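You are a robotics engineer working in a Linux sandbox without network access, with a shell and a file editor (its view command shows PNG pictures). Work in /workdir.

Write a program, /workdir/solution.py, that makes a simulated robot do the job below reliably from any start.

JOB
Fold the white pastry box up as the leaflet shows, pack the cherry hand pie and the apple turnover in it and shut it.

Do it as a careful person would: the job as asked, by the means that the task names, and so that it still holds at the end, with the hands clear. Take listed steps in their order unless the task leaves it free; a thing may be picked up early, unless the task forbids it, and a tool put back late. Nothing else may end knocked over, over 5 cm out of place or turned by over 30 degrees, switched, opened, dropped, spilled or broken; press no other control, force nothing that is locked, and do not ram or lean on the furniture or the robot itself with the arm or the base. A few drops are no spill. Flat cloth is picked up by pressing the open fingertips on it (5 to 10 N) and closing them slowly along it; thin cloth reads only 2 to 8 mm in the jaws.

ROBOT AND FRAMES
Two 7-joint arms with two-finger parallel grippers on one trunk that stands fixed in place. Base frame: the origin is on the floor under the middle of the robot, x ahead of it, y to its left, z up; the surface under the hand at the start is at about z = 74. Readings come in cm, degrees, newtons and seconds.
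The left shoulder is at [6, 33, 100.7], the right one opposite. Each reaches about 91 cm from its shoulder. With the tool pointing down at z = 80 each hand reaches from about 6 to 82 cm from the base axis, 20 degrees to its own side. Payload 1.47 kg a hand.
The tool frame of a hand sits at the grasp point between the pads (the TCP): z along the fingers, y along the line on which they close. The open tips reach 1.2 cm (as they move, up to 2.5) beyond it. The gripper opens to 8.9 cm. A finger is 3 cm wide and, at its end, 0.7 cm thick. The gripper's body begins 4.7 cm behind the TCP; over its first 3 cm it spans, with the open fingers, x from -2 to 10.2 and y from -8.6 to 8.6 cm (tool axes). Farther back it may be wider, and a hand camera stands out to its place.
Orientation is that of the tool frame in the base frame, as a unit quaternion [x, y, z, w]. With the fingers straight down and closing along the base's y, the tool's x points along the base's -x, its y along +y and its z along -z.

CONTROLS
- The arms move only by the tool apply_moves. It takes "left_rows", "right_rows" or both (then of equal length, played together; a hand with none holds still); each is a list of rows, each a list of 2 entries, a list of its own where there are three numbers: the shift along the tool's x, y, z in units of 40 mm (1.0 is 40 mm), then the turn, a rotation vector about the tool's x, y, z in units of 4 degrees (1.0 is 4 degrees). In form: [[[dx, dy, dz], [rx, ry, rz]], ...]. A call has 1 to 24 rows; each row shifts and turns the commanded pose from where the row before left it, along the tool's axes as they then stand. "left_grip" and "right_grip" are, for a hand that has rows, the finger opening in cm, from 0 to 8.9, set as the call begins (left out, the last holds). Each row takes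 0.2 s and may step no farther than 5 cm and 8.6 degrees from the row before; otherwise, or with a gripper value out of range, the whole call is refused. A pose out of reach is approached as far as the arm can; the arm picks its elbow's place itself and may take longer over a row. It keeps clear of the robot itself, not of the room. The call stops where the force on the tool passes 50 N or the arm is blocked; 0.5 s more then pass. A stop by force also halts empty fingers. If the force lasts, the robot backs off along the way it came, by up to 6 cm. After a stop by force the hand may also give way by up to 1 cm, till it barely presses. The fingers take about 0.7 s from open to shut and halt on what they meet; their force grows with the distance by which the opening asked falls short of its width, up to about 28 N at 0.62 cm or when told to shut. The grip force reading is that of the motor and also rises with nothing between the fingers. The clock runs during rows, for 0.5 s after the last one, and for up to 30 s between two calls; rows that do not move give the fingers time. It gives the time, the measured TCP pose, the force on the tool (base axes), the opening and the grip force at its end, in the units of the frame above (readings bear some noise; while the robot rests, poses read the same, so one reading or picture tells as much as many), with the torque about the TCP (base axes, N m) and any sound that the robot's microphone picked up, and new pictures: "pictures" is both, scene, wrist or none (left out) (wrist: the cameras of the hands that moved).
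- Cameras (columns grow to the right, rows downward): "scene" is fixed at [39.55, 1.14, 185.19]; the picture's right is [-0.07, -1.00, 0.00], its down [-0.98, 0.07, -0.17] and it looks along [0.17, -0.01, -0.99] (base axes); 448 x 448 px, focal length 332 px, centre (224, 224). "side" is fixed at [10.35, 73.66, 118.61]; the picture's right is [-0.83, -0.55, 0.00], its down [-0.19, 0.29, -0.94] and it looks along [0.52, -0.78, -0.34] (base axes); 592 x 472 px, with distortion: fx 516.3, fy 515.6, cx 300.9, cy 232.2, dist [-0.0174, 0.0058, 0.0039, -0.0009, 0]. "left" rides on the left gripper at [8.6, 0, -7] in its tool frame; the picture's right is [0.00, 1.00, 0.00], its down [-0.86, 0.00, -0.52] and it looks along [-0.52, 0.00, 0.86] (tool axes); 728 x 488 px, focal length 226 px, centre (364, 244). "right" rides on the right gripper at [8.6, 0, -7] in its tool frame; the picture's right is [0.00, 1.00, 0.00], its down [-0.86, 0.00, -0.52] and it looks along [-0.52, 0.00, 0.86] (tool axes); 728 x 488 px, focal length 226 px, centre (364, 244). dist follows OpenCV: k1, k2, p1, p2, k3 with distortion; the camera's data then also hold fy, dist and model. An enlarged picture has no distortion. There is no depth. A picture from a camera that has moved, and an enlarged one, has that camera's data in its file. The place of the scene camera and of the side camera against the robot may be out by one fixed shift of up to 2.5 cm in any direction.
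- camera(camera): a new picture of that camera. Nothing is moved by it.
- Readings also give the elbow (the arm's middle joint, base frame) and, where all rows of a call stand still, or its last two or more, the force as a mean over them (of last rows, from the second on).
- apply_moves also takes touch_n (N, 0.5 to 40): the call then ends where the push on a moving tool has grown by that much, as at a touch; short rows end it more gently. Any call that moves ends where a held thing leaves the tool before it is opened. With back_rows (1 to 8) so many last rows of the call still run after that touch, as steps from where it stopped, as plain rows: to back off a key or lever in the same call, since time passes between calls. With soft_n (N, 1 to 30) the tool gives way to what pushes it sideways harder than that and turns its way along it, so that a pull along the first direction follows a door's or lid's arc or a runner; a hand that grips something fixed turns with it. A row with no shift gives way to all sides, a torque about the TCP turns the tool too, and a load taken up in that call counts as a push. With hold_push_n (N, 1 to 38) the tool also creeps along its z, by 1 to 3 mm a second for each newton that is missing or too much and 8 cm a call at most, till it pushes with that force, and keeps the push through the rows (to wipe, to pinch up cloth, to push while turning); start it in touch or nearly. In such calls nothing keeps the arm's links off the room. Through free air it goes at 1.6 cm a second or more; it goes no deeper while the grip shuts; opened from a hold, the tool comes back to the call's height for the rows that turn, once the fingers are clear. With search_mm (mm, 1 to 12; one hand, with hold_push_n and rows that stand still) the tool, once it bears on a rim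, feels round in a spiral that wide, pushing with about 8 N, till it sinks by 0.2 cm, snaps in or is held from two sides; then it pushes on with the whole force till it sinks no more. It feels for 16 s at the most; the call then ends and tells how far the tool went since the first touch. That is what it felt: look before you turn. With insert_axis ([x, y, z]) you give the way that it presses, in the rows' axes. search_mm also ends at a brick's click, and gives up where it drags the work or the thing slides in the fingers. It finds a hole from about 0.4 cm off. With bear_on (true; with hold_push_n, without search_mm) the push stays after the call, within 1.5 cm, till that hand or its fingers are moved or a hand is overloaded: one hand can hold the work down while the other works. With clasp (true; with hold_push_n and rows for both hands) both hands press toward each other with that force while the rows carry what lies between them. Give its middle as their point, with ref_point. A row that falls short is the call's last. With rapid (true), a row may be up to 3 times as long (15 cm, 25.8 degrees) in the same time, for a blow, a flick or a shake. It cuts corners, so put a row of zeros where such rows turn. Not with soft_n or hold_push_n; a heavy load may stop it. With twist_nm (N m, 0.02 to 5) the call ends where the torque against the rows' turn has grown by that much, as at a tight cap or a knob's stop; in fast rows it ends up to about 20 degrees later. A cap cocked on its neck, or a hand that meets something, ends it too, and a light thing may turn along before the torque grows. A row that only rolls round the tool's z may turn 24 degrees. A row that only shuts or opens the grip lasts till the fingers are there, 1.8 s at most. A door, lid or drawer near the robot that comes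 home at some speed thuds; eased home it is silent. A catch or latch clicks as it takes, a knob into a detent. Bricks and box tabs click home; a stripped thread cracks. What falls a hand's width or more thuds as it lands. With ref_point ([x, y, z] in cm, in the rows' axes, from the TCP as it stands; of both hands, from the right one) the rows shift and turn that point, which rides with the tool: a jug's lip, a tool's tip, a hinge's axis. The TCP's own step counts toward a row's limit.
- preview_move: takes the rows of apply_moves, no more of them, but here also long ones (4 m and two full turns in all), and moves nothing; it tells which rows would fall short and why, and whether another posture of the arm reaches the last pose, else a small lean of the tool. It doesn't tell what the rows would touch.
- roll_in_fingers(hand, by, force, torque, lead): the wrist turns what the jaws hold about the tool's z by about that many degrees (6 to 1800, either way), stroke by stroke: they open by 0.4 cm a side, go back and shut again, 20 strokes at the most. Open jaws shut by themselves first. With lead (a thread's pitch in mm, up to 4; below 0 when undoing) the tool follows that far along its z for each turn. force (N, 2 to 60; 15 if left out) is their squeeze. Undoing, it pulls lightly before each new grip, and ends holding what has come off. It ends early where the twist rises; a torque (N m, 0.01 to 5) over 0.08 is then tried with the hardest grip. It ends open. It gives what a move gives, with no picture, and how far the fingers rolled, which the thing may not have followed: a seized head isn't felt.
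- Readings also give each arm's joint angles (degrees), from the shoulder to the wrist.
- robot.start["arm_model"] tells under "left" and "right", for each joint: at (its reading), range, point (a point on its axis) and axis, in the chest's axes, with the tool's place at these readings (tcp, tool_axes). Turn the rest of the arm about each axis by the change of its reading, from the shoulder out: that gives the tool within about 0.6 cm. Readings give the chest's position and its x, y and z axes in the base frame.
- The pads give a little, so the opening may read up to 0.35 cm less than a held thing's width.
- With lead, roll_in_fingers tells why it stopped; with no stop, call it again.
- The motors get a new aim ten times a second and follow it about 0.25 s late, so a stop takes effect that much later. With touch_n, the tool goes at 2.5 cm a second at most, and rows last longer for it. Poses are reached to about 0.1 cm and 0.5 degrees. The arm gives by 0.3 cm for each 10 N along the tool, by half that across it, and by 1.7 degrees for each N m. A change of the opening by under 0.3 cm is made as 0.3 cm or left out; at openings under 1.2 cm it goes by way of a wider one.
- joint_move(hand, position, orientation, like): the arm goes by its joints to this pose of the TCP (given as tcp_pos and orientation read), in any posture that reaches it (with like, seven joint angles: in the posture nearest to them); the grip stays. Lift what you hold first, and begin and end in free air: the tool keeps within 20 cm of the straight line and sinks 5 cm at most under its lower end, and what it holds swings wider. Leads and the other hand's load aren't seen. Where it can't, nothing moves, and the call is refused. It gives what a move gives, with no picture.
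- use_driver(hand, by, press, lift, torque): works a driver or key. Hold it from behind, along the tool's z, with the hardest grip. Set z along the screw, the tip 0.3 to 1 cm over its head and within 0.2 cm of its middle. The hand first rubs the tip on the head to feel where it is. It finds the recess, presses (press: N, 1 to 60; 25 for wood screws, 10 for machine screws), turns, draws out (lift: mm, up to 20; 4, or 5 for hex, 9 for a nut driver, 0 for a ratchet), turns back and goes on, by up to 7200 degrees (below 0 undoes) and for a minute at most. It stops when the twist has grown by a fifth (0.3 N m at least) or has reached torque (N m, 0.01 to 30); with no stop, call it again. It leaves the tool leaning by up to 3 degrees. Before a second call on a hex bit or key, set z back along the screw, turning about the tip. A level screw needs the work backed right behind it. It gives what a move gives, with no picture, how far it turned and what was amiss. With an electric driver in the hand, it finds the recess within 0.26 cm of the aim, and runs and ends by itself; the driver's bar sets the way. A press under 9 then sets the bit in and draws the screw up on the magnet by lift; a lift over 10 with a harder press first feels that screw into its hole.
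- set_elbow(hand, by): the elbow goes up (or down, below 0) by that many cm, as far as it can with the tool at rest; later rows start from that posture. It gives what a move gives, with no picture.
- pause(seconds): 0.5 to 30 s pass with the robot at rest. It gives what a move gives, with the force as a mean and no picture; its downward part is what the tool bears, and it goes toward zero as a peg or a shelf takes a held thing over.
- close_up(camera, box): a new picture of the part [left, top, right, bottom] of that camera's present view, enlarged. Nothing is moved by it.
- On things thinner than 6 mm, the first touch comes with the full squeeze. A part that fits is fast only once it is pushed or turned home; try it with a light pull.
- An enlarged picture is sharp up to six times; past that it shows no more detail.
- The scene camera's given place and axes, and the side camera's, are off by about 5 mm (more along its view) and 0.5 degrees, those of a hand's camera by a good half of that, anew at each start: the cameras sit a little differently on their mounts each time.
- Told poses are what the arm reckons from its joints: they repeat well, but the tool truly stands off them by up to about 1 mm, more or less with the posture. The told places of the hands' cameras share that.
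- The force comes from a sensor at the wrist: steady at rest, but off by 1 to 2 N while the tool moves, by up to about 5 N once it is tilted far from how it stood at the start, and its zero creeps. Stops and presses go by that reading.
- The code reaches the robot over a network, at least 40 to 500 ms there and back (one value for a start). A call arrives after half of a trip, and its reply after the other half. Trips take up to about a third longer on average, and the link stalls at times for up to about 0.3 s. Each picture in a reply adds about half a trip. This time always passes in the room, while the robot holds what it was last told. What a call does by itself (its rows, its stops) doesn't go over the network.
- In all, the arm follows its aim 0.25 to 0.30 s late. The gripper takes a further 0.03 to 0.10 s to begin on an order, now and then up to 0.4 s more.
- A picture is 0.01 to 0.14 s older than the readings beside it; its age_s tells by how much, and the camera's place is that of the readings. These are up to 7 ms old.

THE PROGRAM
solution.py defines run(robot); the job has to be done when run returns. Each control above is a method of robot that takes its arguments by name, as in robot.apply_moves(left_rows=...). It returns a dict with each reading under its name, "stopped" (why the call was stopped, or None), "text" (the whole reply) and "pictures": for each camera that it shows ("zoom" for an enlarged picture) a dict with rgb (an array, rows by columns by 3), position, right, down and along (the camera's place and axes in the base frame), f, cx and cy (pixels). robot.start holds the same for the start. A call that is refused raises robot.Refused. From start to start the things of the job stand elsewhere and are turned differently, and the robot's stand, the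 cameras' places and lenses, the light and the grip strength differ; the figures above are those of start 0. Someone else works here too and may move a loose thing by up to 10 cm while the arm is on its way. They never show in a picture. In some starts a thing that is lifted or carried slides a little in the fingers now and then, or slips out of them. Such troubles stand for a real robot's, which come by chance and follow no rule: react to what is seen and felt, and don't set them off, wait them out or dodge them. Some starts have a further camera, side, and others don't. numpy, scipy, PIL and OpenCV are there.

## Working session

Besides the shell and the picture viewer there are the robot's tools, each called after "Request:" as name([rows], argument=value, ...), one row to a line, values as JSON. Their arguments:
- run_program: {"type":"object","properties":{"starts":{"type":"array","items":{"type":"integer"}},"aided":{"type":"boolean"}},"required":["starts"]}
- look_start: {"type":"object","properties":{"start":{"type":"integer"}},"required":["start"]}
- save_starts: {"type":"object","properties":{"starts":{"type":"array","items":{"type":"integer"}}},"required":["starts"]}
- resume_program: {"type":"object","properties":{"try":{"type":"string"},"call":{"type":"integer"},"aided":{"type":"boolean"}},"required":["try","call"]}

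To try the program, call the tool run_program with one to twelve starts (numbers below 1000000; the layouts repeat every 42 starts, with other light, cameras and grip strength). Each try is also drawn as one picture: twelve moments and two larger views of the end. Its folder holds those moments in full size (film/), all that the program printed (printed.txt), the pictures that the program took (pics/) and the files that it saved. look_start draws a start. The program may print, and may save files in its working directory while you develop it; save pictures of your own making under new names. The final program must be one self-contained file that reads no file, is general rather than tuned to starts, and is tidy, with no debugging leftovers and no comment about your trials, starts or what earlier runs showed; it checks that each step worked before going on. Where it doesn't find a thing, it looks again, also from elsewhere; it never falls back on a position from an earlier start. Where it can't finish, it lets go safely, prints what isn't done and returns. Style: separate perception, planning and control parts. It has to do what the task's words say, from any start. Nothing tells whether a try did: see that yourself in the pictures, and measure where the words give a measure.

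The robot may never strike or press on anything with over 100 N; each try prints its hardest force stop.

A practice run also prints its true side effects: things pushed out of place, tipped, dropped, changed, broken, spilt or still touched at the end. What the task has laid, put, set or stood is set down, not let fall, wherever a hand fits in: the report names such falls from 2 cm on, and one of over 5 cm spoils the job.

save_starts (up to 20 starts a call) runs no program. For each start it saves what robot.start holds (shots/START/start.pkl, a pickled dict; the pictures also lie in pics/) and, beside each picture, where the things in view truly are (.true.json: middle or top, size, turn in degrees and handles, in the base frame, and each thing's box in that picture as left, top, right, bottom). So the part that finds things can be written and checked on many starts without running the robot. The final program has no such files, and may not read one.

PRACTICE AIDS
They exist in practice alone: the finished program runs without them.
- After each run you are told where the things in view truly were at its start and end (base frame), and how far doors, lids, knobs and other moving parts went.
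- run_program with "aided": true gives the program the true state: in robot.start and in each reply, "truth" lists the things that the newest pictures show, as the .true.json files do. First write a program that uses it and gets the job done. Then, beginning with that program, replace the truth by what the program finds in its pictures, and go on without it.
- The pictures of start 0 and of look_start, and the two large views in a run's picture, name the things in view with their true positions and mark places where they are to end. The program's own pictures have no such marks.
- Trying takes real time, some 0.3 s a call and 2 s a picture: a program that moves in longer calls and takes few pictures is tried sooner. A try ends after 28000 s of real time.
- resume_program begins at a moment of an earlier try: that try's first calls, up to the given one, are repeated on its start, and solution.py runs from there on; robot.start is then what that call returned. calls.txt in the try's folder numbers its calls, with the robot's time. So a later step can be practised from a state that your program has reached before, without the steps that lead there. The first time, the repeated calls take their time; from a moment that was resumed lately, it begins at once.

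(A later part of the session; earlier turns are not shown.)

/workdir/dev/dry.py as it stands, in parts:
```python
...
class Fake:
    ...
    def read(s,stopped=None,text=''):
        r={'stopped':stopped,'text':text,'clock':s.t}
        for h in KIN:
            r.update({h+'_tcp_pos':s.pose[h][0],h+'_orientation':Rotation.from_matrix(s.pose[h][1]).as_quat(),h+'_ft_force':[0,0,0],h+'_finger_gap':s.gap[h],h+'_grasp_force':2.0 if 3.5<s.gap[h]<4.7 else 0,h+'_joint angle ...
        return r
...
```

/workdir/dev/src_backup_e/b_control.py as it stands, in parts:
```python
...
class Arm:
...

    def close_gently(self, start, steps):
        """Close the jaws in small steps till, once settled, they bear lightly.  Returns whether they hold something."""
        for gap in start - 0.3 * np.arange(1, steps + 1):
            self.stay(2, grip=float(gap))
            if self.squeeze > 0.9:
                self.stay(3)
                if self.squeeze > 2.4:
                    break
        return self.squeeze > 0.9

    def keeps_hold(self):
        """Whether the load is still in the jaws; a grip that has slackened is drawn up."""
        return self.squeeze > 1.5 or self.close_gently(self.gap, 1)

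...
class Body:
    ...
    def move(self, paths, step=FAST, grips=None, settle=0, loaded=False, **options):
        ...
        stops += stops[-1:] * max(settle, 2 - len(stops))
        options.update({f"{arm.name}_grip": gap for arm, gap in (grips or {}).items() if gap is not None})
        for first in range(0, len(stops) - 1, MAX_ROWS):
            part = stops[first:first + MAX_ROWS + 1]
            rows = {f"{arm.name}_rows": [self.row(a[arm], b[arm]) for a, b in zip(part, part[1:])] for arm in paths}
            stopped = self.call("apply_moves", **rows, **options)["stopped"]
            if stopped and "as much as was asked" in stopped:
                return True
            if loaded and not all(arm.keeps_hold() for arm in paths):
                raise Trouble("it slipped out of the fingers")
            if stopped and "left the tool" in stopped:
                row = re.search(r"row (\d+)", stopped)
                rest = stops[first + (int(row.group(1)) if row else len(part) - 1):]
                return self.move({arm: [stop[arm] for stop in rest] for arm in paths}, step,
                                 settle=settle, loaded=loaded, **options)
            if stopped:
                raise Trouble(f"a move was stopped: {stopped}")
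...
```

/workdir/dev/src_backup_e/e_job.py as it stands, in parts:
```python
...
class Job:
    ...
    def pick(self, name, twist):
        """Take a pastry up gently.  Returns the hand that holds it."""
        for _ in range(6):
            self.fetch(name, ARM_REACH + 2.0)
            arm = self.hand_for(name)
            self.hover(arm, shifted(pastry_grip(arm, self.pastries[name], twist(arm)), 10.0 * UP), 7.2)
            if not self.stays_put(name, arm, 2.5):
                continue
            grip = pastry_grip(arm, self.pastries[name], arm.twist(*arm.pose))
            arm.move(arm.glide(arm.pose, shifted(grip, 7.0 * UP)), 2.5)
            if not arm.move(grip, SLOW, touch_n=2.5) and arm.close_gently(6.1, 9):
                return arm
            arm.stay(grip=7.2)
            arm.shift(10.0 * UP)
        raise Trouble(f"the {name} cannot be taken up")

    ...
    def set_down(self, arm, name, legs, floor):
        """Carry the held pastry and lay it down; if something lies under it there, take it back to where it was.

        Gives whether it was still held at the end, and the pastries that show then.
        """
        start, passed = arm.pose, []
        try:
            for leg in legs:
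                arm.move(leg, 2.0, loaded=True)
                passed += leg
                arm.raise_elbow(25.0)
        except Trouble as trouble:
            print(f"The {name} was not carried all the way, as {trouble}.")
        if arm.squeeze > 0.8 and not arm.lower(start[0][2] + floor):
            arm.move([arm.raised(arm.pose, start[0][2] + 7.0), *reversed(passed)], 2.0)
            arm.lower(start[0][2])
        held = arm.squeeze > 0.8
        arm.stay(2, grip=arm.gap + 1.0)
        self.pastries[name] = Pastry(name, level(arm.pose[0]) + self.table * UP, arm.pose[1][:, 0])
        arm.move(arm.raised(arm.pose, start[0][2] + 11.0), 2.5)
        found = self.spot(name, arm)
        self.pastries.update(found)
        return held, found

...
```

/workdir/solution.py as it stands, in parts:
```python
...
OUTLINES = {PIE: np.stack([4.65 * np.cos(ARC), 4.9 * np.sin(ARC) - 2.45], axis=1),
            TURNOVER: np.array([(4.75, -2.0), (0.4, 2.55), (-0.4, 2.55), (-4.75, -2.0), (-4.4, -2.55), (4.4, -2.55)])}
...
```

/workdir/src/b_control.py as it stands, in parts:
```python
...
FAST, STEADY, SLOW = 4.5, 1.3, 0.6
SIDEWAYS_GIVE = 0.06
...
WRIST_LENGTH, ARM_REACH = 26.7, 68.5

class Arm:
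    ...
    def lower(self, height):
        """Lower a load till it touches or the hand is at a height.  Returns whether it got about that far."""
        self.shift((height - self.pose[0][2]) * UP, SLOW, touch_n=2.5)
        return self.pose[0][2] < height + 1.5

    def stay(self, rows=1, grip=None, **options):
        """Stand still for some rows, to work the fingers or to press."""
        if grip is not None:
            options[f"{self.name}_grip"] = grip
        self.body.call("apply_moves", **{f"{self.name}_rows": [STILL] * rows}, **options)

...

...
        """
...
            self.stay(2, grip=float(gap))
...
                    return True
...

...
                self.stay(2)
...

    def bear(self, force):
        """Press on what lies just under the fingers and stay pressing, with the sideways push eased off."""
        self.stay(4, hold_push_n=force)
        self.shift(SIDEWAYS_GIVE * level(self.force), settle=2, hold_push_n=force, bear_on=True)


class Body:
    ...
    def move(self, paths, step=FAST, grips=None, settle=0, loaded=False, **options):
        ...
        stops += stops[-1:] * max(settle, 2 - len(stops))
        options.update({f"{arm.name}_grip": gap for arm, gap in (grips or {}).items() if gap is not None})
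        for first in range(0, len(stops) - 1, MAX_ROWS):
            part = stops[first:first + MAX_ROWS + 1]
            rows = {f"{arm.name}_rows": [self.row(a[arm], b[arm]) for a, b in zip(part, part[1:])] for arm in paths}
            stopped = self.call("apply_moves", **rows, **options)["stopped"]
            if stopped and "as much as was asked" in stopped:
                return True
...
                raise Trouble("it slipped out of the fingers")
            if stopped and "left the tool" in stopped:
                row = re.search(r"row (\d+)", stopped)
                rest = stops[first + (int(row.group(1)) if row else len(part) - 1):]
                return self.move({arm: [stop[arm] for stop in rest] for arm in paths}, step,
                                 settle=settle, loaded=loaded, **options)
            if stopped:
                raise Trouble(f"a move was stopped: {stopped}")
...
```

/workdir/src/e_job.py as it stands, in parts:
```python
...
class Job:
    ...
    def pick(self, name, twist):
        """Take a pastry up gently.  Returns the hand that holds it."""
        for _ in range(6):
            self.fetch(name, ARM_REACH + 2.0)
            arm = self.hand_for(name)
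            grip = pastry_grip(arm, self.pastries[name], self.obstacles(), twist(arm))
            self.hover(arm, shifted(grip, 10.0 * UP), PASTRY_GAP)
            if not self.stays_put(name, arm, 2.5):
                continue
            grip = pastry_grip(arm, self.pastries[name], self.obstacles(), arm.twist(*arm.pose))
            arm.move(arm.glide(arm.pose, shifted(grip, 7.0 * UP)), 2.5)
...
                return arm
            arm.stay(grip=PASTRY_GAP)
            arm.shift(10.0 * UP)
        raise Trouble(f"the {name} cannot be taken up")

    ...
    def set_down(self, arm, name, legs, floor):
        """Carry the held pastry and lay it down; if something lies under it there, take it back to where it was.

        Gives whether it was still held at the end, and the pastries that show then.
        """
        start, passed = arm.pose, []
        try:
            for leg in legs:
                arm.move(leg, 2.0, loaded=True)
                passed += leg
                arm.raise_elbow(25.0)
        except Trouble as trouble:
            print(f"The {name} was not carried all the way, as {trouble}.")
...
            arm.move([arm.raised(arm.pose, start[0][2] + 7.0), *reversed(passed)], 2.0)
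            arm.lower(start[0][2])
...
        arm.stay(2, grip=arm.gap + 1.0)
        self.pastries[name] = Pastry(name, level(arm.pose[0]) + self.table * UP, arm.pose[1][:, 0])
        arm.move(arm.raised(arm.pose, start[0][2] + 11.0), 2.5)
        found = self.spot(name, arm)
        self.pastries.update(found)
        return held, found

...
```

Request:
resume_program(try="071_start28", call=348)

```text
start 28: the program ran to its end; ended at 1167 s after 222 calls; force stops 0; side effects: none; picture: runs/077_start28/film.png
truly, at the start (base frame, cm): white pastry box middle [51.3, -0.3, 74.1], turned 0.0 degrees; cherry hand pie middle [71.6, 33.6, 75.0], turned -9.0 degrees; white pastry box inside top [51.3, -0.2, 74.2], turned 0.0 degrees; apple turnover middle [63.1, -32.4, 75.0], turned 146.0 degrees; white pastry box right lid wing middle [62.4, 23.0, 74.1], turned to 0.0 degrees (shut 90.0, open 0.0); white pastry box lid flap middle [51.6, 33.5, 74.1], turned to 0.0 degrees (shut 90.0, open 0.0); white pastry box lid middle [51.5, 22.7, 74.1], turned to 0.0 degrees (shut 90.0, open 0.0); white pastry box right back ear middle [63.2, 11.2, 74.1], turned to 0.0 degrees (shut 90.0, open 0.0); white pastry box back wall middle [51.4, 11.4, 74.1], turned to -0.0 degrees (shut 90.0, open 0.0); white pastry box left lid wing middle [40.6, 23.1, 74.1], turned to 0.0 degrees (shut 90.0, open 0.0); white pastry box left front ear middle [39.4, -11.9, 74.1], turned to -0.0 degrees (shut 90.0, open 0.0); white pastry box inner wall middle [51.2, -17.8, 74.1], turned to -0.0 degrees (shut 90.0, open 0.0); white pastry box wall top middle [51.2, -14.9, 74.1], turned to -0.0 degrees (shut 90.0, open 0.0); white pastry box left back ear middle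 [39.6, 11.4, 74.1], turned to 0.0 degrees (shut 90.0, open 0.0); white pastry box front wall middle [51.2, -12.0, 74.1], turned to -0.0 degrees (shut 90.0, open 0.0); leaflet middle [80.8, 4.4, 87.3], turned -87.0 degrees
truly, at the end (base frame, cm): white pastry box middle [39.1, -9.9, 74.1], turned -1.0 degrees; cherry hand pie middle [71.6, 33.6, 75.0], turned -9.0 degrees; white pastry box inside top [39.1, -9.8, 74.2], turned -1.0 degrees; apple turnover middle [62.6, -32.2, 75.0], turned 124.0 degrees; white pastry box right front ear middle [45.1, -18.7, 76.8], turned to 89.6 degrees (shut 90.0, open 0.0); white pastry box right side middle [48.2, -10.0, 76.8], turned to 89.6 degrees (shut 90.0, open 0.0); white pastry box wall top middle [38.9, -18.6, 79.5], turned to 84.4 degrees (shut 90.0, open 0.0); white pastry box front wall middle [38.9, -18.9, 76.8], turned to 89.5 degrees (shut 90.0, open 0.0); white pastry box inner wall middle [38.9, -18.3, 76.9], turned to 94.8 degrees (shut 90.0, open 0.0); cake flour bag middle [87.4, -46.7, 82.5], turned -83.0 degrees; white pastry box right back ear middle [45.4, -1.3, 76.8], turned to 90.5 degrees (shut 90.0, open 0.0); white pastry box right lid wing middle [47.8, 1.9, 87.2], turned to 94.1 degrees (shut 90.0, open 0.0); white pastry box lid flap middle [39.3, 3.6, 96.5], turned to 57.7 degrees (shut 90.0, open 0.0); white pastry box left side middle [30.0, -9.7, 76.8], turned to 91.3 degrees (shut 90.0, open 0.0); leaflet middle [80.8, 4.4, 87.3], turned -87.0 degrees; white pastry box back wall middle [39.2, 1.0, 76.0], turned to 45.3 degrees (shut 90.0, open 0.0)
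truly, parts that move: white pastry box right lid wing turns from 90 (shut) to 0 (open) degrees: 0 at the start, 0 to 94.1 on the way, 94.1 at the end; white pastry box lid flap turns from 90 (shut) to 0 (open) degrees: 0 at the start, 0 to 57.7 on the way, 57.7 at the end; white pastry box lid turns from 90 (shut) to 0 (open) degrees: 0 at the start, 0 to 36.2 on the way, 36.2 at the end; white pastry box right back ear turns from 90 (shut) to 0 (open) degrees: 0 at the start, 0 to 90.5 on the way, 90.5 at the end; white pastry box back wall turns from 90 (shut) to 0 (open) degrees: -0 at the start, -0 to 45.3 on the way, 45.3 at the end; white pastry box left lid wing turns from 90 (shut) to 0 (open) degrees: 0 at the start, 0 to 0 on the way, 0 at the end; white pastry box left front ear turns from 90 (shut) to 0 (open) degrees: -0 at the start, -0 to -0 on the way, -0 at the end; white pastry box inner wall turns from 90 (shut) to 0 (open) degrees: -0 at the start, -0 to 94.8 on the way, 94.8 at the end
@338 DONE
0.0 4.6>4.68/2.2 >4.72/2.6 lift>4.68/1.5 >4.68/2.1
0.0 4.6>4.68/2.0 >4.68/2.4 lift>4.68/2.0 >4.68/2.6
0.0 4.6>4.68/2.4 >4.68/2.3 lift>4.68/2.3 >4.68/1.9
0.0 4.6>4.68/2.9 >4.68/2.7 lift>4.68/2.0 >4.68/2.5
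0.0 4.6>4.8/3.6! >4.64/2.3 lift>4.64/3.1 >4.52/0.1
0.0 4.6>4.49/3.2 >4.52/4.3 lift>4.49/3.4 >4.49/3.4
0.0 5.2>5.15/0.6 4.9>4.91/1.0 4.6>4.72/3.8! >4.68/2.4 lift>4.68/2.2 >4.68/2.3
0.0 5.2>5.15/0.1 4.9>4.91/0.8 4.6>4.56/3.1 >4.56/3.6 lift>4.56/3.0 >4.56/3.0
0.0 5.2>5.19/0.1 4.9>4.84/2.1 4.6>4.64/2.2 >4.64/3.1 lift>4.64/3.1 >4.64/2.5
0.0 5.2>5.19/0.2 4.9>4.84/1.9 4.6>4.76/4.6! >4.68/2.2 lift>4.68/2.3 >4.68/1.5
0.0 5.2>5.15/0.2 4.9>4.91/1.2 4.6>4.68/3.0 >4.68/2.4 lift>4.68/2.3 >4.68/2.1
0.0 5.2>5.15/0.3 4.9>4.88/1.4 4.6>4.64/3.7 >4.64/3.8 lift>4.6/2.7 >4.6/2.2
0.0 4.7>4.76/2.3 >4.76/1.8 lift>4.76/1.7 >4.76/1.1
0.0 4.7>4.76/1.6! >4.76/1.1 lift>4.76/1.8 >4.76/1.3
0.0 4.7>4.8/1.4! >4.76/1.8 lift>4.76/1.5 >4.76/1.5
0.0 4.7>4.76/2.4 >4.76/2.1 lift>4.76/2.0 >4.76/1.3
0.0 4.7>4.6/3.2 >4.6/3.5 lift>4.6/2.9 >4.6/2.7
```

```bash
cd /workdir; python3 - <<'EOF'
p='src/b_control.py'; s=open(p).read()
old=s[s.index("    def close_gently(self, start, steps):"):s.index("    def bear(self, force):")]
new='''    def close_gently(self, width):
        """Close the jaws in small steps on a soft thing of some width.  Returns whether they hold it.

        They stop as soon as they bear lightly, and never squash it by more than it can take.
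        """
        for gap in width - SQUASH + 0.3 * np.arange(5, 0, -1):
            self.stay(2, grip=float(gap))
            if self.squeeze > LIGHT_GRIP:
                self.stay(5)
                if self.squeeze > LIGHT_GRIP:
                    return True
        self.stay(2, grip=float(width - SQUASH))
        self.stay(5)
        return self.holds()

    def holds(self):
        """Whether the jaws bear on something; a faint reading is taken again."""
        for _ in range(2):
            if self.squeeze < FAINT_GRIP:
                self.stay(2)
        return self.squeeze >= FAINT_GRIP

'''
s=s.replace(old,new).replace("arm.keeps_hold()","arm.holds()")
s=s.replace("SIDEWAYS_GIVE = 0.06\n","SIDEWAYS_GIVE = 0.06\nSQUASH = 0.47\nFAINT_GRIP, LIGHT_GRIP = 0.7, 2.4\n")
open(p,'w').write(s)
p='src/e_job.py'; s=open(p).read()
s=s.replace("arm.close_gently(6.1, 9)","arm.close_gently(np.ptp(OUTLINES[name][:, 1]))")
s=s.replace("if arm.squeeze > 0.8 and not arm.lower(","if arm.holds() and not arm.lower(").replace("held = arm.squeeze > 0.8","held = arm.holds()")
open(p,'w').write(s)
EOF
grep -n "squeeze\|holds()\|close_gently" src/*.py; cat src/*.py > solution.py; python3 -m py_compile solution.py; awk 'length>120' solution.py; python3 -m pyflakes solution.py 2>&1 | head
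```

```text
src/b_control.py:43:    def squeeze(self):
src/b_control.py:143:    def close_gently(self, width):
src/b_control.py:150:            if self.squeeze > LIGHT_GRIP:
src/b_control.py:152:                if self.squeeze > LIGHT_GRIP:
src/b_control.py:156:        return self.holds()
src/b_control.py:161:            if self.squeeze < FAINT_GRIP:
src/b_control.py:163:        return self.squeeze >= FAINT_GRIP
src/b_control.py:255:            if loaded and not all(arm.holds() for arm in paths):
src/e_job.py:577:            if not arm.move(grip, SLOW, touch_n=2.5) and arm.close_gently(np.ptp(OUTLINES[name][:, 1])):
src/e_job.py:606:        if arm.holds() and not arm.lower(start[0][2] + floor):
src/e_job.py:609:        held = arm.holds()
python3.13: No module named pyflakes
```

Request:
run_program(starts=[30,31,32,33,34,35,36,37,38,39,40,41])

```text
start 30: the program ran to its end; ended at 1036 s after 436 calls; force stops 0; side effects: none; picture: runs/078_start30/film.png
truly, at the start (base frame, cm): white pastry box middle [56.6, -7.7, 74.1], turned 164.0 degrees; cherry hand pie middle [70.4, 18.8, 75.0], turned 155.0 degrees; white pastry box inside top [56.5, -7.9, 74.2], turned 164.0 degrees; apple turnover middle [73.2, -45.8, 75.0], turned -118.0 degrees; white pastry box lid flap middle [47.2, -40.3, 74.1], turned to 0.0 degrees (shut 90.0, open 0.0)
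truly, at the end (base frame, cm): white pastry box middle [52.2, -2.1, 74.1], turned 176.0 degrees; cherry hand pie middle [48.6, -0.9, 75.2], turned 86.0 degrees; white pastry box inside top [52.2, -2.2, 74.2], turned 176.0 degrees; apple turnover middle [55.9, -1.7, 75.2], turned -94.0 degrees; white pastry box wall top middle [52.7, 6.6, 79.5], turned to 87.4 degrees (shut 90.0, open 0.0); white pastry box back wall middle [51.6, -11.1, 76.8], turned to 87.9 degrees (shut 90.0, open 0.0); white pastry box front wall middle [52.8, 6.9, 76.8], turned to 89.5 degrees (shut 90.0, open 0.0); white pastry box inner wall middle [52.7, 6.4, 76.9], turned to 91.9 degrees (shut 90.0, open 0.0); white pastry box right back ear middle [45.5, -10.4, 76.7], turned to 89.7 degrees (shut 90.0, open 0.0); white pastry box lid flap middle [52.7, 6.0, 76.9], turned to 86.6 degrees (shut 90.0, open 0.0); white pastry box right front ear middle [46.6, 7.0, 76.7], turned to 89.6 degrees (shut 90.0, open 0.0); white pastry box left back ear middle [57.8, -11.2, 76.8], turned to 89.6 degrees (shut 90.0, open 0.0); white pastry box left front ear middle [58.9, 6.2, 76.8], turned to 89.6 degrees (shut 90.0, open 0.0); white pastry box lid middle [52.1, -2.6, 79.3], turned to 93.3 degrees (shut 90.0, open 0.0); white pastry box right lid wing middle [43.6, -1.7, 77.2], turned to 94.4 degrees (shut 90.0, open 0.0); white pastry box right side middle [43.2, -1.5, 76.8], turned to 91.2 degrees (shut 90.0, open 0.0)
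truly, parts that move: white pastry box lid flap turns from 90 (shut) to 0 (open) degrees: 0 at the start, 0 to 110.3 on the way, 86.6 at the end; white pastry box right lid wing turns from 90 (shut) to 0 (open) degrees: 0 at the start, 0 to 170.3 on the way, 94.4 at the end; white pastry box lid turns from 90 (shut) to 0 (open) degrees: 0 at the start, -6.2 to 93.3 on the way, 93.3 at the end; white pastry box right back ear turns from 90 (shut) to 0 (open) degrees: 0 at the start, -81 to 164.2 on the way, 89.7 at the end; white pastry box back wall turns from 90 (shut) to 0 (open) degrees: -0 at the start, -0 to 90.5 on the way, 87.9 at the end; white pastry box left lid wing turns from 90 (shut) to 0 (open) degrees: 0 at the start, 0 to 170.6 on the way, 95 at the end; white pastry box left back ear turns from 90 (shut) to 0 (open) degrees: 0 at the start, -73.8 to 168.3 on the way, 89.6 at the end; white pastry box right front ear turns from 90 (shut) to 0 (open) degrees: -0 at the start, -77.2 to 146.6 on the way, 89.6 at the end
The box is folded, packed and shut.

start 31: the program ran to its end; ended at 976 s after 479 calls; force stops 0; side effects: none; picture: runs/078_start31/film.png
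truly, at the start (base frame, cm): white pastry box middle [57.7, -10.7, 74.1], turned 29.0 degrees; cherry hand pie middle [67.1, 41.6, 75.0], turned 118.0 degrees; white pastry box inside top [57.6, -10.6, 74.2], turned 29.0 degrees; apple turnover middle [77.2, -37.2, 75.0], turned -135.0 degrees
truly, at the end (base frame, cm): white pastry box middle [48.2, -2.3, 74.1], turned 1.0 degrees; cherry hand pie middle [51.7, -2.9, 75.2], turned 90.0 degrees; white pastry box inside top [48.2, -2.2, 74.2], turned 1.0 degrees; apple turnover middle [44.7, -3.1, 75.2], turned -88.0 degrees; white pastry box wall top middle [48.3, -11.0, 79.5], turned to 85.5 degrees (shut 90.0, open 0.0); white pastry box back wall middle [48.1, 6.8, 76.8], turned to 87.8 degrees (shut 90.0, open 0.0); white pastry box front wall middle [48.3, -11.3, 76.8], turned to 89.5 degrees (shut 90.0, open 0.0); white pastry box inner wall middle [48.3, -10.7, 76.9], turned to 93.7 degrees (shut 90.0, open 0.0); white pastry box lid flap middle [48.3, -10.4, 77.0], turned to 87.0 degrees (shut 90.0, open 0.0); white pastry box left back ear middle [41.8, 6.4, 76.8], turned to 89.6 degrees (shut 90.0, open 0.0); white pastry box left front ear middle [42.1, -11.1, 76.8], turned to 89.6 degrees (shut 90.0, open 0.0); white pastry box right back ear middle [54.3, 6.5, 76.8], turned to 89.6 degrees (shut 90.0, open 0.0); white pastry box right front ear middle [54.5, -11.0, 76.8], turned to 89.6 degrees (shut 90.0, open 0.0); white pastry box lid middle [48.2, -1.7, 79.4], turned to 92.9 degrees (shut 90.0, open 0.0); white pastry box left lid wing middle [39.6, -2.2, 77.2], turned to 94.0 degrees (shut 90.0, open 0.0); white pastry box left side middle [39.0, -2.4, 76.8], turned to 89.3 degrees (shut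 90.0, open 0.0)
truly, parts that move: white pastry box left front ear turns from 90 (shut) to 0 (open) degrees: -0 at the start, -77.6 to 145.8 on the way, 89.6 at the end; white pastry box lid flap turns from 90 (shut) to 0 (open) degrees: 0 at the start, -0.7 to 110 on the way, 87 at the end; white pastry box left side turns from 90 (shut) to 0 (open) degrees: 0 at the start, 0 to 164.2 on the way, 89.3 at the end; white pastry box right lid wing turns from 90 (shut) to 0 (open) degrees: 0 at the start, 0 to 169.5 on the way, 93.3 at the end; white pastry box lid turns from 90 (shut) to 0 (open) degrees: 0 at the start, -2.3 to 92.9 on the way, 92.9 at the end; white pastry box front wall turns from 90 (shut) to 0 (open) degrees: -0 at the start, -0 to 90.6 on the way, 89.5 at the end; white pastry box wall top turns from 90 (shut) to 0 (open) degrees: -0 at the start, -0.2 to 88.4 on the way, 85.5 at the end; white pastry box inner wall turns from 90 (shut) to 0 (open) degrees: -0 at the start, -0.6 to 132.6 on the way, 93.7 at the end
Trying again, as the left hand did not get where it was sent.
Trying again, as the left hand did not get where it was sent.
The box is folded, packed and shut.

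start 32: the program ran to its end; ended at 920 s after 418 calls; force stops 0; side effects: none; picture: runs/078_start32/film.png
truly, at the start (base frame, cm): white pastry box middle [50.7, 1.2, 74.1], turned -22.0 degrees; cherry hand pie middle [66.5, 47.7, 75.0], turned 47.0 degrees; white pastry box inside top [50.8, 1.3, 74.2], turned -22.0 degrees; apple turnover middle [74.0, -34.4, 75.0], turned 154.0 degrees; white pastry box left back ear middle [44.1, 16.3, 74.1], turned to 0.0 degrees (shut 90.0, open 0.0); white pastry box left lid wing middle [49.2, 26.9, 74.1], turned to 0.0 degrees (shut 90.0, open 0.0); white pastry box left side middle [39.7, 5.6, 74.1], turned to -0.0 degrees (shut 90.0, open 0.0); white pastry box back wall middle [55.0, 12.1, 74.1], turned to -0.0 degrees (shut 90.0, open 0.0); white pastry box lid middle [59.2, 22.6, 74.1], turned to 0.0 degrees (shut 90.0, open 0.0); white pastry box lid flap middle [63.2, 32.7, 74.1], turned to 0.0 degrees (shut 90.0, open 0.0); white pastry box left front ear middle [35.5, -5.3, 74.1], turned to -0.0 degrees (shut 90.0, open 0.0); white pastry box right back ear middle [65.9, 7.7, 74.1], turned to 0.0 degrees (shut 90.0, open 0.0); white pastry box right lid wing middle [69.5, 18.9, 74.1], turned to 0.0 degrees (shut 90.0, open 0.0); white pastry box front wall middle [46.4, -9.6, 74.1], turned to -0.0 degrees (shut 90.0, open 0.0); white pastry box right side middle [61.7, -3.1, 74.1], turned to -0.0 degrees (shut 90.0, open 0.0); white pastry box wall top middle [45.3, -12.4, 74.1], turned to -0.0 degrees (shut 90.0, open 0.0)
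truly, at the end (base frame, cm): white pastry box middle [48.1, -2.1, 74.1], turned 0.0 degrees; cherry hand pie middle [51.9, -2.9, 75.2], turned -89.0 degrees; white pastry box inside top [48.1, -1.9, 74.2], turned 0.0 degrees; apple turnover middle [44.7, -2.5, 75.2], turned 89.0 degrees; white pastry box wall top middle [48.2, -10.8, 79.5], turned to 85.5 degrees (shut 90.0, open 0.0); white pastry box back wall middle [48.1, 7.0, 76.8], turned to 87.8 degrees (shut 90.0, open 0.0); white pastry box front wall middle [48.2, -11.0, 76.8], turned to 89.5 degrees (shut 90.0, open 0.0); white pastry box inner wall middle [48.2, -10.5, 76.9], turned to 93.7 degrees (shut 90.0, open 0.0); white pastry box lid flap middle [48.2, -10.2, 76.9], turned to 86.8 degrees (shut 90.0, open 0.0); white pastry box left back ear middle [41.8, 6.6, 76.8], turned to 89.6 degrees (shut 90.0, open 0.0); white pastry box left front ear middle [42.0, -10.8, 76.8], turned to 89.6 degrees (shut 90.0, open 0.0); white pastry box right back ear middle [54.3, 6.7, 76.8], turned to 89.6 degrees (shut 90.0, open 0.0); white pastry box right front ear middle [54.4, -10.8, 76.8], turned to 89.6 degrees (shut 90.0, open 0.0); white pastry box lid middle [48.1, -1.5, 79.4], turned to 93.1 degrees (shut 90.0, open 0.0); white pastry box left lid wing middle [39.5, -1.9, 77.2], turned to 93.8 degrees (shut 90.0, open 0.0); white pastry box left side middle [39.0, -2.1, 76.8], turned to 89.4 degrees (shut 90.0, open 0.0)
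truly, parts that move: white pastry box left back ear turns from 90 (shut) to 0 (open) degrees: 0 at the start, -81.4 to 163.2 on the way, 89.6 at the end; white pastry box left lid wing turns from 90 (shut) to 0 (open) degrees: 0 at the start, 0 to 169.3 on the way, 93.8 at the end; white pastry box left side turns from 90 (shut) to 0 (open) degrees: -0 at the start, -0 to 164.2 on the way, 89.4 at the end; white pastry box back wall turns from 90 (shut) to 0 (open) degrees: -0 at the start, -0.1 to 90.5 on the way, 87.8 at the end; white pastry box lid turns from 90 (shut) to 0 (open) degrees: 0 at the start, -2 to 93.1 on the way, 93.1 at the end; white pastry box lid flap turns from 90 (shut) to 0 (open) degrees: 0 at the start, 0 to 109.7 on the way, 86.8 at the end; white pastry box left front ear turns from 90 (shut) to 0 (open) degrees: -0 at the start, -77.5 to 145 on the way, 89.6 at the end; white pastry box right back ear turns from 90 (shut) to 0 (open) degrees: 0 at the start, -76.1 to 167.6 on the way, 89.6 at the end
The box is folded, packed and shut.

start 33: the program ran to its end; ended at 993 s after 434 calls; force stops 0; side effects: none; picture: runs/078_start33/film.png
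truly, at the start (base frame, cm): white pastry box middle [62.6, 3.7, 74.1], turned -177.0 degrees; cherry hand pie middle [87.7, 24.1, 75.0], turned 139.0 degrees; white pastry box inside top [62.6, 3.6, 74.2], turned -177.0 degrees; apple turnover middle [78.1, -43.0, 75.0], turned 0.0 degrees; white pastry box right lid wing middle [53.1, -20.2, 74.1], turned to 0.0 degrees (shut 90.0, open 0.0); white pastry box right back ear middle [51.5, -8.5, 74.1], turned to 0.0 degrees (shut 90.0, open 0.0); white pastry box right side middle [50.8, 3.0, 74.1], turned to 0.0 degrees (shut 90.0, open 0.0); white pastry box lid middle [64.0, -19.2, 74.1], turned to 0.0 degrees (shut 90.0, open 0.0); white pastry box back wall middle [63.3, -7.9, 74.1], turned to -0.0 degrees (shut 90.0, open 0.0); white pastry box lid flap middle [64.6, -30.1, 74.1], turned to 0.0 degrees (shut 90.0, open 0.0); white pastry box right front ear middle [50.1, 14.7, 74.1], turned to -0.0 degrees (shut 90.0, open 0.0); white pastry box left lid wing middle [74.9, -18.9, 74.1], turned to 0.0 degrees (shut 90.0, open 0.0); white pastry box left back ear middle [75.0, -7.1, 74.1], turned to 0.0 degrees (shut 90.0, open 0.0)
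truly, at the end (base frame, cm): white pastry box middle [52.0, -2.8, 74.1], turned 176.0 degrees; cherry hand pie middle [48.4, -1.7, 75.2], turned 84.0 degrees; white pastry box inside top [52.0, -2.9, 74.2], turned 176.0 degrees; apple turnover middle [55.6, -2.4, 75.2], turned 86.0 degrees; white pastry box wall top middle [52.7, 5.9, 79.5], turned to 83.8 degrees (shut 90.0, open 0.0); white pastry box back wall middle [51.3, -11.9, 76.8], turned to 87.8 degrees (shut 90.0, open 0.0); white pastry box front wall middle [52.7, 6.1, 76.8], turned to 89.5 degrees (shut 90.0, open 0.0); white pastry box inner wall middle [52.6, 5.6, 76.9], turned to 95.4 degrees (shut 90.0, open 0.0); white pastry box lid flap middle [52.6, 5.3, 76.9], turned to 86.7 degrees (shut 90.0, open 0.0); white pastry box right back ear middle [45.2, -11.1, 76.7], turned to 89.6 degrees (shut 90.0, open 0.0); white pastry box right front ear middle [46.6, 6.4, 76.7], turned to 89.6 degrees (shut 90.0, open 0.0); white pastry box left back ear middle [57.6, -12.0, 76.8], turned to 89.5 degrees (shut 90.0, open 0.0); white pastry box left front ear middle [58.8, 5.4, 76.8], turned to 89.6 degrees (shut 90.0, open 0.0); white pastry box lid middle [52.0, -3.4, 79.3], turned to 93.3 degrees (shut 90.0, open 0.0); white pastry box right lid wing middle [43.4, -2.4, 77.2], turned to 93.9 degrees (shut 90.0, open 0.0); white pastry box right side middle [43.0, -2.1, 76.8], turned to 91.1 degrees (shut 90.0, open 0.0)
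truly, parts that move: white pastry box right lid wing turns from 90 (shut) to 0 (open) degrees: 0 at the start, 0 to 169.5 on the way, 93.9 at the end; white pastry box right back ear turns from 90 (shut) to 0 (open) degrees: 0 at the start, -80.8 to 163.9 on the way, 89.6 at the end; white pastry box right side turns from 90 (shut) to 0 (open) degrees: 0 at the start, 0 to 164 on the way, 91.1 at the end; white pastry box lid turns from 90 (shut) to 0 (open) degrees: 0 at the start, -2.1 to 93.3 on the way, 93.3 at the end; white pastry box back wall turns from 90 (shut) to 0 (open) degrees: -0 at the start, -0 to 90.5 on the way, 87.8 at the end; white pastry box lid flap turns from 90 (shut) to 0 (open) degrees: 0 at the start, 0 to 109.6 on the way, 86.7 at the end; white pastry box right front ear turns from 90 (shut) to 0 (open) degrees: -0 at the start, -77 to 148.8 on the way, 89.6 at the end; white pastry box left lid wing turns from 90 (shut) to 0 (open) degrees: 0 at the start, 0 to 171.1 on the way, 95.1 at the end
The box is folded, packed and shut.

start 34: the program ran to its end; ended at 955 s after 460 calls; force stops 0; side effects: none; picture: runs/078_start34/film.png
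truly, at the start (base frame, cm): white pastry box middle [61.2, 13.9, 74.1], turned -177.0 degrees; cherry hand pie middle [86.4, 45.8, 75.0], turned 44.0 degrees; white pastry box inside top [61.2, 13.7, 74.2], turned -177.0 degrees; apple turnover middle [63.1, -30.1, 75.0], turned -5.0 degrees; white pastry box right lid wing middle [51.4, -10.0, 74.1], turned to 0.0 degrees (shut 90.0, open 0.0); white pastry box right back ear middle [50.0, 1.7, 74.1], turned to 0.0 degrees (shut 90.0, open 0.0); white pastry box lid middle [62.3, -9.1, 74.1], turned to 0.0 degrees (shut 90.0, open 0.0); white pastry box lid flap middle [62.8, -20.0, 74.1], turned to 0.0 degrees (shut 90.0, open 0.0); white pastry box back wall middle [61.8, 2.2, 74.1], turned to -0.0 degrees (shut 90.0, open 0.0); white pastry box right side middle [49.4, 13.3, 74.1], turned to 0.0 degrees (shut 90.0, open 0.0); white pastry box left lid wing middle [73.2, -9.0, 74.1], turned to 0.0 degrees (shut 90.0, open 0.0)
truly, at the end (base frame, cm): white pastry box middle [48.5, 1.8, 74.1], turned -180.0 degrees; cherry hand pie middle [44.9, 2.6, 75.2], turned 90.0 degrees; white pastry box inside top [48.5, 1.7, 74.2], turned -180.0 degrees; apple turnover middle [52.1, 2.3, 75.2], turned -90.0 degrees; white pastry box wall top middle [48.5, 10.6, 79.5], turned to 85.7 degrees (shut 90.0, open 0.0); white pastry box back wall middle [48.5, -7.3, 76.8], turned to 87.9 degrees (shut 90.0, open 0.0); white pastry box front wall middle [48.5, 10.8, 76.8], turned to 89.5 degrees (shut 90.0, open 0.0); white pastry box inner wall middle [48.5, 10.3, 76.9], turned to 93.5 degrees (shut 90.0, open 0.0); white pastry box right back ear middle [42.3, -6.9, 76.8], turned to 89.7 degrees (shut 90.0, open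 0.0); white pastry box lid flap middle [48.5, 9.9, 76.8], turned to 86.4 degrees (shut 90.0, open 0.0); white pastry box right front ear middle [42.3, 10.5, 76.8], turned to 89.6 degrees (shut 90.0, open 0.0); white pastry box left back ear middle [54.8, -6.9, 76.8], turned to 89.7 degrees (shut 90.0, open 0.0); white pastry box left front ear middle [54.7, 10.6, 76.8], turned to 89.6 degrees (shut 90.0, open 0.0); white pastry box lid middle [48.5, 1.3, 79.3], turned to 93.6 degrees (shut 90.0, open 0.0); white pastry box right lid wing middle [39.9, 1.6, 77.1], turned to 93.1 degrees (shut 90.0, open 0.0); white pastry box right side middle [39.4, 1.8, 76.8], turned to 89.4 degrees (shut 90.0, open 0.0)
truly, parts that move: white pastry box right lid wing turns from 90 (shut) to 0 (open) degrees: 0 at the start, 0 to 168.9 on the way, 93.1 at the end; white pastry box right back ear turns from 90 (shut) to 0 (open) degrees: 0 at the start, -80.9 to 166.8 on the way, 89.7 at the end; white pastry box lid turns from 90 (shut) to 0 (open) degrees: 0 at the start, -2.2 to 93.6 on the way, 93.6 at the end; white pastry box lid flap turns from 90 (shut) to 0 (open) degrees: 0 at the start, 0 to 109.5 on the way, 86.4 at the end; white pastry box back wall turns from 90 (shut) to 0 (open) degrees: -0 at the start, -0 to 90.5 on the way, 87.9 at the end; white pastry box right side turns from 90 (shut) to 0 (open) degrees: 0 at the start, 0 to 164 on the way, 89.4 at the end; white pastry box left lid wing turns from 90 (shut) to 0 (open) degrees: 0 at the start, 0 to 172 on the way, 94.6 at the end; white pastry box right front ear turns from 90 (shut) to 0 (open) degrees: -0 at the start, -77 to 147.9 on the way, 89.6 at the end
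The apple turnover was not carried all the way, as it slipped out of the fingers.
The box is folded, packed and shut.

start 35: the program ran to its end; ended at 882 s after 423 calls; force stops 0; side effects: none; picture: runs/078_start35/film.png
truly, at the start (base frame, cm): white pastry box middle [62.4, -10.2, 74.1], turned 5.0 degrees; cherry hand pie middle [56.5, 41.3, 75.0], turned 108.0 degrees; white pastry box inside top [62.3, -10.1, 74.2], turned 5.0 degrees; apple turnover middle [78.2, -36.2, 75.0], turned 98.0 degrees; white pastry box lid flap middle [59.3, 23.5, 74.1], turned to 0.0 degrees (shut 90.0, open 0.0); white pastry box lid middle [60.3, 12.7, 74.1], turned to 0.0 degrees (shut 90.0, open 0.0); white pastry box right lid wing middle [71.1, 14.0, 74.1], turned to 0.0 degrees (shut 90.0, open 0.0); white pastry box left lid wing middle [49.4, 12.1, 74.1], turned to 0.0 degrees (shut 90.0, open 0.0); leaflet middle [86.2, 15.2, 87.3], turned -87.0 degrees; white pastry box back wall middle [61.3, 1.4, 74.1], turned to -0.0 degrees (shut 90.0, open 0.0); white pastry box right back ear middle [73.1, 2.4, 74.1], turned to 0.0 degrees (shut 90.0, open 0.0); white pastry box left back ear middle [49.6, 0.3, 74.1], turned to 0.0 degrees (shut 90.0, open 0.0); white pastry box right side middle [74.1, -9.1, 74.1], turned to 0.0 degrees (shut 90.0, open 0.0); white pastry box left side middle [50.6, -11.3, 74.1], turned to 0.0 degrees (shut 90.0, open 0.0)
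truly, at the end (base frame, cm): white pastry box middle [48.3, -1.6, 74.1], turned 1.0 degrees; cherry hand pie middle [51.8, -2.0, 75.2], turned 91.0 degrees; white pastry box inside top [48.3, -1.5, 74.2], turned 1.0 degrees; apple turnover middle [44.6, -2.1, 75.2], turned 91.0 degrees; white pastry box wall top middle [48.4, -10.4, 79.5], turned to 86.2 degrees (shut 90.0, open 0.0); white pastry box back wall middle [48.2, 7.4, 76.8], turned to 87.8 degrees (shut 90.0, open 0.0); white pastry box front wall middle [48.4, -10.6, 76.8], turned to 89.5 degrees (shut 90.0, open 0.0); white pastry box inner wall middle [48.4, -10.1, 76.9], turned to 93.0 degrees (shut 90.0, open 0.0); white pastry box lid flap middle [48.4, -9.8, 77.0], turned to 87.0 degrees (shut 90.0, open 0.0); white pastry box left back ear middle [42.0, 7.0, 76.7], turned to 89.6 degrees (shut 90.0, open 0.0); white pastry box left front ear middle [42.3, -10.5, 76.7], turned to 89.6 degrees (shut 90.0, open 0.0); white pastry box right back ear middle [54.4, 7.2, 76.8], turned to 89.6 degrees (shut 90.0, open 0.0); white pastry box right front ear middle [54.6, -10.3, 76.8], turned to 89.6 degrees (shut 90.0, open 0.0); white pastry box lid middle [48.3, -1.1, 79.4], turned to 92.9 degrees (shut 90.0, open 0.0); white pastry box left lid wing middle [39.6, -1.6, 77.2], turned to 93.1 degrees (shut 90.0, open 0.0); white pastry box left side middle [39.2, -1.8, 76.8], turned to 91.1 degrees (shut 90.0, open 0.0)
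truly, parts that move: white pastry box lid flap turns from 90 (shut) to 0 (open) degrees: 0 at the start, 0 to 109.8 on the way, 87 at the end; white pastry box lid turns from 90 (shut) to 0 (open) degrees: 0 at the start, -2.5 to 92.9 on the way, 92.9 at the end; white pastry box right lid wing turns from 90 (shut) to 0 (open) degrees: 0 at the start, 0 to 172 on the way, 94.9 at the end; white pastry box left lid wing turns from 90 (shut) to 0 (open) degrees: 0 at the start, 0 to 169.1 on the way, 93.1 at the end; white pastry box back wall turns from 90 (shut) to 0 (open) degrees: -0 at the start, -0 to 90.5 on the way, 87.8 at the end; white pastry box right back ear turns from 90 (shut) to 0 (open) degrees: 0 at the start, -75.3 to 166.1 on the way, 89.6 at the end; white pastry box left back ear turns from 90 (shut) to 0 (open) degrees: 0 at the start, -82 to 165.6 on the way, 89.6 at the end; white pastry box right side turns from 90 (shut) to 0 (open) degrees: 0 at the start, 0 to 162.4 on the way, 89.3 at the end
The box is folded, packed and shut.

start 36: the program ran to its end; ended at 900 s after 424 calls; force stops 0; side effects: none; picture: runs/078_start36/film.png
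truly, at the start (base frame, cm): white pastry box middle [62.3, -6.3, 74.1], turned 175.0 degrees; cherry hand pie middle [76.5, 27.9, 75.0], turned 130.0 degrees; white pastry box inside top [62.3, -6.4, 74.2], turned 175.0 degrees; apple turnover middle [73.9, -48.7, 75.0], turned -132.0 degrees
truly, at the end (base frame, cm): white pastry box middle [52.4, -2.0, 74.1], turned 176.0 degrees; cherry hand pie middle [48.7, -0.7, 75.2], turned 85.0 degrees; white pastry box inside top [52.4, -2.1, 74.2], turned 176.0 degrees; apple turnover middle [56.0, -1.4, 75.2], turned -93.0 degrees; white pastry box wall top middle [53.1, 6.7, 79.5], turned to 86.0 degrees (shut 90.0, open 0.0); white pastry box back wall middle [51.7, -11.0, 76.8], turned to 87.8 degrees (shut 90.0, open 0.0); white pastry box front wall middle [53.1, 7.0, 76.8], turned to 89.5 degrees (shut 90.0, open 0.0); white pastry box inner wall middle [53.1, 6.4, 76.9], turned to 93.3 degrees (shut 90.0, open 0.0); white pastry box right back ear middle [45.5, -10.2, 76.8], turned to 89.6 degrees (shut 90.0, open 0.0); white pastry box lid flap middle [53.0, 6.1, 76.9], turned to 86.9 degrees (shut 90.0, open 0.0); white pastry box right front ear middle [46.9, 7.2, 76.8], turned to 89.6 degrees (shut 90.0, open 0.0); white pastry box left back ear middle [58.0, -11.2, 76.8], turned to 89.6 degrees (shut 90.0, open 0.0); white pastry box left front ear middle [59.3, 6.2, 76.8], turned to 89.6 degrees (shut 90.0, open 0.0); white pastry box lid middle [52.4, -2.6, 79.4], turned to 93.0 degrees (shut 90.0, open 0.0); white pastry box right lid wing middle [43.8, -1.5, 77.2], turned to 93.7 degrees (shut 90.0, open 0.0); white pastry box right side middle [43.3, -1.3, 76.8], turned to 89.4 degrees (shut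 90.0, open 0.0)
truly, parts that move: white pastry box right lid wing turns from 90 (shut) to 0 (open) degrees: 0 at the start, 0 to 169.9 on the way, 93.7 at the end; white pastry box right back ear turns from 90 (shut) to 0 (open) degrees: 0 at the start, -79.7 to 167.6 on the way, 89.6 at the end; white pastry box lid turns from 90 (shut) to 0 (open) degrees: 0 at the start, -2.1 to 93 on the way, 93 at the end; white pastry box lid flap turns from 90 (shut) to 0 (open) degrees: 0 at the start, 0 to 109.8 on the way, 86.9 at the end; white pastry box back wall turns from 90 (shut) to 0 (open) degrees: -0 at the start, -0 to 90.5 on the way, 87.8 at the end; white pastry box right front ear turns from 90 (shut) to 0 (open) degrees: -0 at the start, -76.1 to 145.9 on the way, 89.6 at the end; white pastry box right side turns from 90 (shut) to 0 (open) degrees: 0 at the start, 0 to 163.7 on the way, 89.4 at the end; white pastry box front wall turns from 90 (shut) to 0 (open) degrees: -0 at the start, -0 to 90.6 on the way, 89.5 at the end
The box is folded, packed and shut.

start 37: the program ran to its end; ended at 936 s after 387 calls; force stops 0; side effects: none; picture: runs/078_start37/film.png
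truly, at the start (base frame, cm): white pastry box middle [58.1, 9.5, 74.1], turned 50.0 degrees; cherry hand pie middle [70.1, 49.1, 75.0], turned -97.0 degrees; white pastry box inside top [58.0, 9.6, 74.2], turned 50.0 degrees; apple turnover middle [62.1, -20.5, 75.0], turned 67.0 degrees; white pastry box left side middle [50.6, 0.5, 74.1], turned to 0.0 degrees (shut 90.0, open 0.0); white pastry box left front ear middle [59.5, -7.0, 74.1], turned to -0.0 degrees (shut 90.0, open 0.0); white pastry box left back ear middle [41.7, 7.9, 74.1], turned to 0.0 degrees (shut 90.0, open 0.0); white pastry box front wall middle [67.1, 2.0, 74.1], turned to -0.0 degrees (shut 90.0, open 0.0); white pastry box wall top middle [69.3, 0.2, 74.1], turned to -0.0 degrees (shut 90.0, open 0.0); white pastry box inner wall middle [71.6, -1.7, 74.1], turned to -0.0 degrees (shut 90.0, open 0.0); white pastry box back wall middle [49.2, 17.0, 74.1], turned to -0.0 degrees (shut 90.0, open 0.0); white pastry box left lid wing middle [33.2, 16.1, 74.1], turned to 0.0 degrees (shut 90.0, open 0.0); white pastry box lid flap middle [32.1, 31.2, 74.1], turned to 0.0 degrees (shut 90.0, open 0.0); white pastry box right lid wing middle [47.2, 32.9, 74.1], turned to 0.0 degrees (shut 90.0, open 0.0); white pastry box lid middle [40.5, 24.2, 74.1], turned to -0.0 degrees (shut 90.0, open 0.0); white pastry box right side middle [65.7, 18.6, 74.1], turned to -0.0 degrees (shut 90.0, open 0.0)
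truly, at the end (base frame, cm): white pastry box middle [43.0, -3.5, 74.1], turned 2.0 degrees; cherry hand pie middle [70.1, 49.1, 75.0], turned -97.0 degrees; white pastry box inside top [43.0, -3.3, 74.2], turned 2.0 degrees; apple turnover middle [62.2, -20.9, 75.0], turned 69.0 degrees; white pastry box wall top middle [43.3, -12.2, 79.5], turned to 95.0 degrees (shut 90.0, open 0.0); white pastry box front wall middle [43.3, -12.4, 76.8], turned to 89.5 degrees (shut 90.0, open 0.0); white pastry box left back ear middle [36.4, 5.8, 76.7], turned to 74.8 degrees (shut 90.0, open 0.0); white pastry box inner wall middle [43.3, -11.9, 76.8], turned to 84.3 degrees (shut 90.0, open 0.0); white pastry box left front ear middle [37.2, -12.4, 76.7], turned to 89.6 degrees (shut 90.0, open 0.0); white pastry box right back ear middle [48.8, 5.9, 76.7], turned to 82.1 degrees (shut 90.0, open 0.0); white pastry box lid middle [42.1, 19.5, 74.1], turned to -1.3 degrees (shut 90.0, open 0.0); white pastry box right front ear middle [49.4, -12.0, 76.7], turned to 89.6 degrees (shut 90.0, open 0.0); white pastry box back wall middle [42.5, 8.2, 74.1], turned to 1.0 degrees (shut 90.0, open 0.0); white pastry box left lid wing middle [31.2, 19.5, 74.1], turned to 0.1 degrees (shut 90.0, open 0.0); white pastry box right lid wing middle [53.0, 20.3, 74.2], turned to 1.1 degrees (shut 90.0, open 0.0); white pastry box lid flap middle [41.7, 30.4, 74.1], turned to 0.9 degrees (shut 90.0, open 0.0)
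truly, parts that move: white pastry box left side turns from 90 (shut) to 0 (open) degrees: 0 at the start, 0 to 164.4 on the way, 91.3 at the end; white pastry box left front ear turns from 90 (shut) to 0 (open) degrees: -0 at the start, -78.2 to 150.1 on the way, 89.6 at the end; white pastry box left back ear turns from 90 (shut) to 0 (open) degrees: 0 at the start, -82 to 140.2 on the way, 74.8 at the end; white pastry box front wall turns from 90 (shut) to 0 (open) degrees: -0 at the start, -0 to 90.5 on the way, 89.5 at the end; white pastry box wall top turns from 90 (shut) to 0 (open) degrees: -0 at the start, -4.2 to 98 on the way, 95 at the end; white pastry box inner wall turns from 90 (shut) to 0 (open) degrees: -0 at the start, -5.1 to 140.8 on the way, 84.3 at the end; white pastry box back wall turns from 90 (shut) to 0 (open) degrees: -0 at the start, -0 to 18.4 on the way, 1 at the end; white pastry box left lid wing turns from 90 (shut) to 0 (open) degrees: 0 at the start, 0 to 0.1 on the way, 0.1 at the end
The views of the blank do not agree; the cameras are taken as told.
Trying again, as the left hand did not get where it was sent.
Trying again, as the left hand did not get where it was sent.
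Stopped, as the tabs do not click home. Not done: locking the inner wall; raising the back wall; folding the lid's wings and flap; standing the lid up; packing the cherry hand pie; packing the apple turnover; shutting the box.

start 38: the program ran to its end; ended at 995 s after 422 calls; force stops 0; side effects: none; picture: runs/078_start38/film.png
truly, at the start (base frame, cm): white pastry box middle [54.8, 4.9, 74.1], turned -159.0 degrees; cherry hand pie middle [60.1, 40.0, 75.0], turned -62.0 degrees; white pastry box inside top [54.9, 4.8, 74.2], turned -159.0 degrees; apple turnover middle [61.1, -39.7, 75.0], turned 46.0 degrees; white pastry box right back ear middle [48.1, -10.2, 74.1], turned to 0.0 degrees (shut 90.0, open 0.0); white pastry box right lid wing middle [53.2, -20.8, 74.1], turned to 0.0 degrees (shut 90.0, open 0.0); white pastry box right side middle [43.8, 0.6, 74.1], turned to 0.0 degrees (shut 90.0, open 0.0); white pastry box back wall middle [59.1, -6.0, 74.1], turned to -0.0 degrees (shut 90.0, open 0.0); white pastry box lid middle [63.2, -16.5, 74.1], turned to 0.0 degrees (shut 90.0, open 0.0); white pastry box right front ear middle [39.6, 11.5, 74.1], turned to -0.0 degrees (shut 90.0, open 0.0); white pastry box lid flap middle [67.1, -26.6, 74.1], turned to 0.0 degrees (shut 90.0, open 0.0); white pastry box left back ear middle [70.0, -1.6, 74.1], turned to 0.0 degrees (shut 90.0, open 0.0); white pastry box left lid wing middle [73.5, -12.9, 74.1], turned to 0.0 degrees (shut 90.0, open 0.0); white pastry box front wall middle [50.6, 15.8, 74.1], turned to -0.0 degrees (shut 90.0, open 0.0); white pastry box left side middle [65.8, 9.2, 74.1], turned to 0.0 degrees (shut 90.0, open 0.0); white pastry box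 wall top middle [49.5, 18.5, 74.1], turned to -0.0 degrees (shut 90.0, open 0.0)
truly, at the end (base frame, cm): white pastry box middle [48.4, 1.9, 74.1], turned 180.0 degrees; cherry hand pie middle [44.7, 2.6, 75.2], turned -90.0 degrees; white pastry box inside top [48.4, 1.8, 74.2], turned 180.0 degrees; apple turnover middle [51.8, 2.6, 75.2], turned 89.0 degrees; white pastry box wall top middle [48.5, 10.7, 79.5], turned to 85.9 degrees (shut 90.0, open 0.0); white pastry box back wall middle [48.4, -7.2, 76.8], turned to 87.9 degrees (shut 90.0, open 0.0); white pastry box front wall middle [48.5, 10.9, 76.8], turned to 89.5 degrees (shut 90.0, open 0.0); white pastry box inner wall middle [48.5, 10.4, 76.9], turned to 93.3 degrees (shut 90.0, open 0.0); white pastry box right back ear middle [42.2, -6.8, 76.8], turned to 89.7 degrees (shut 90.0, open 0.0); white pastry box lid flap middle [48.5, 10.0, 76.9], turned to 86.8 degrees (shut 90.0, open 0.0); white pastry box right front ear middle [42.3, 10.7, 76.8], turned to 89.6 degrees (shut 90.0, open 0.0); white pastry box left back ear middle [54.7, -6.9, 76.8], turned to 89.7 degrees (shut 90.0, open 0.0); white pastry box left front ear middle [54.7, 10.6, 76.8], turned to 89.6 degrees (shut 90.0, open 0.0); white pastry box lid middle [48.4, 1.4, 79.3], turned to 93.2 degrees (shut 90.0, open 0.0); white pastry box right lid wing middle [39.8, 1.7, 77.2], turned to 93.6 degrees (shut 90.0, open 0.0); white pastry box right side middle [39.3, 1.9, 76.8], turned to 89.4 degrees (shut 90.0, open 0.0)
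truly, parts that move: white pastry box right back ear turns from 90 (shut) to 0 (open) degrees: 0 at the start, -78.6 to 167.7 on the way, 89.7 at the end; white pastry box right lid wing turns from 90 (shut) to 0 (open) degrees: 0 at the start, 0 to 168.8 on the way, 93.6 at the end; white pastry box right side turns from 90 (shut) to 0 (open) degrees: 0 at the start, 0 to 163.4 on the way, 89.4 at the end; white pastry box back wall turns from 90 (shut) to 0 (open) degrees: -0 at the start, -0 to 90.5 on the way, 87.9 at the end; white pastry box lid turns from 90 (shut) to 0 (open) degrees: 0 at the start, -2.5 to 93.2 on the way, 93.2 at the end; white pastry box right front ear turns from 90 (shut) to 0 (open) degrees: -0 at the start, -75.3 to 149 on the way, 89.6 at the end; white pastry box lid flap turns from 90 (shut) to 0 (open) degrees: 0 at the start, 0 to 109.6 on the way, 86.8 at the end; white pastry box left back ear turns from 90 (shut) to 0 (open) degrees: 0 at the start, -78 to 164.4 on the way, 89.7 at the end
The box is folded, packed and shut.

start 39: the program ran to its end; ended at 1074 s after 453 calls; force stops 0; side effects: none; picture: runs/078_start39/film.png
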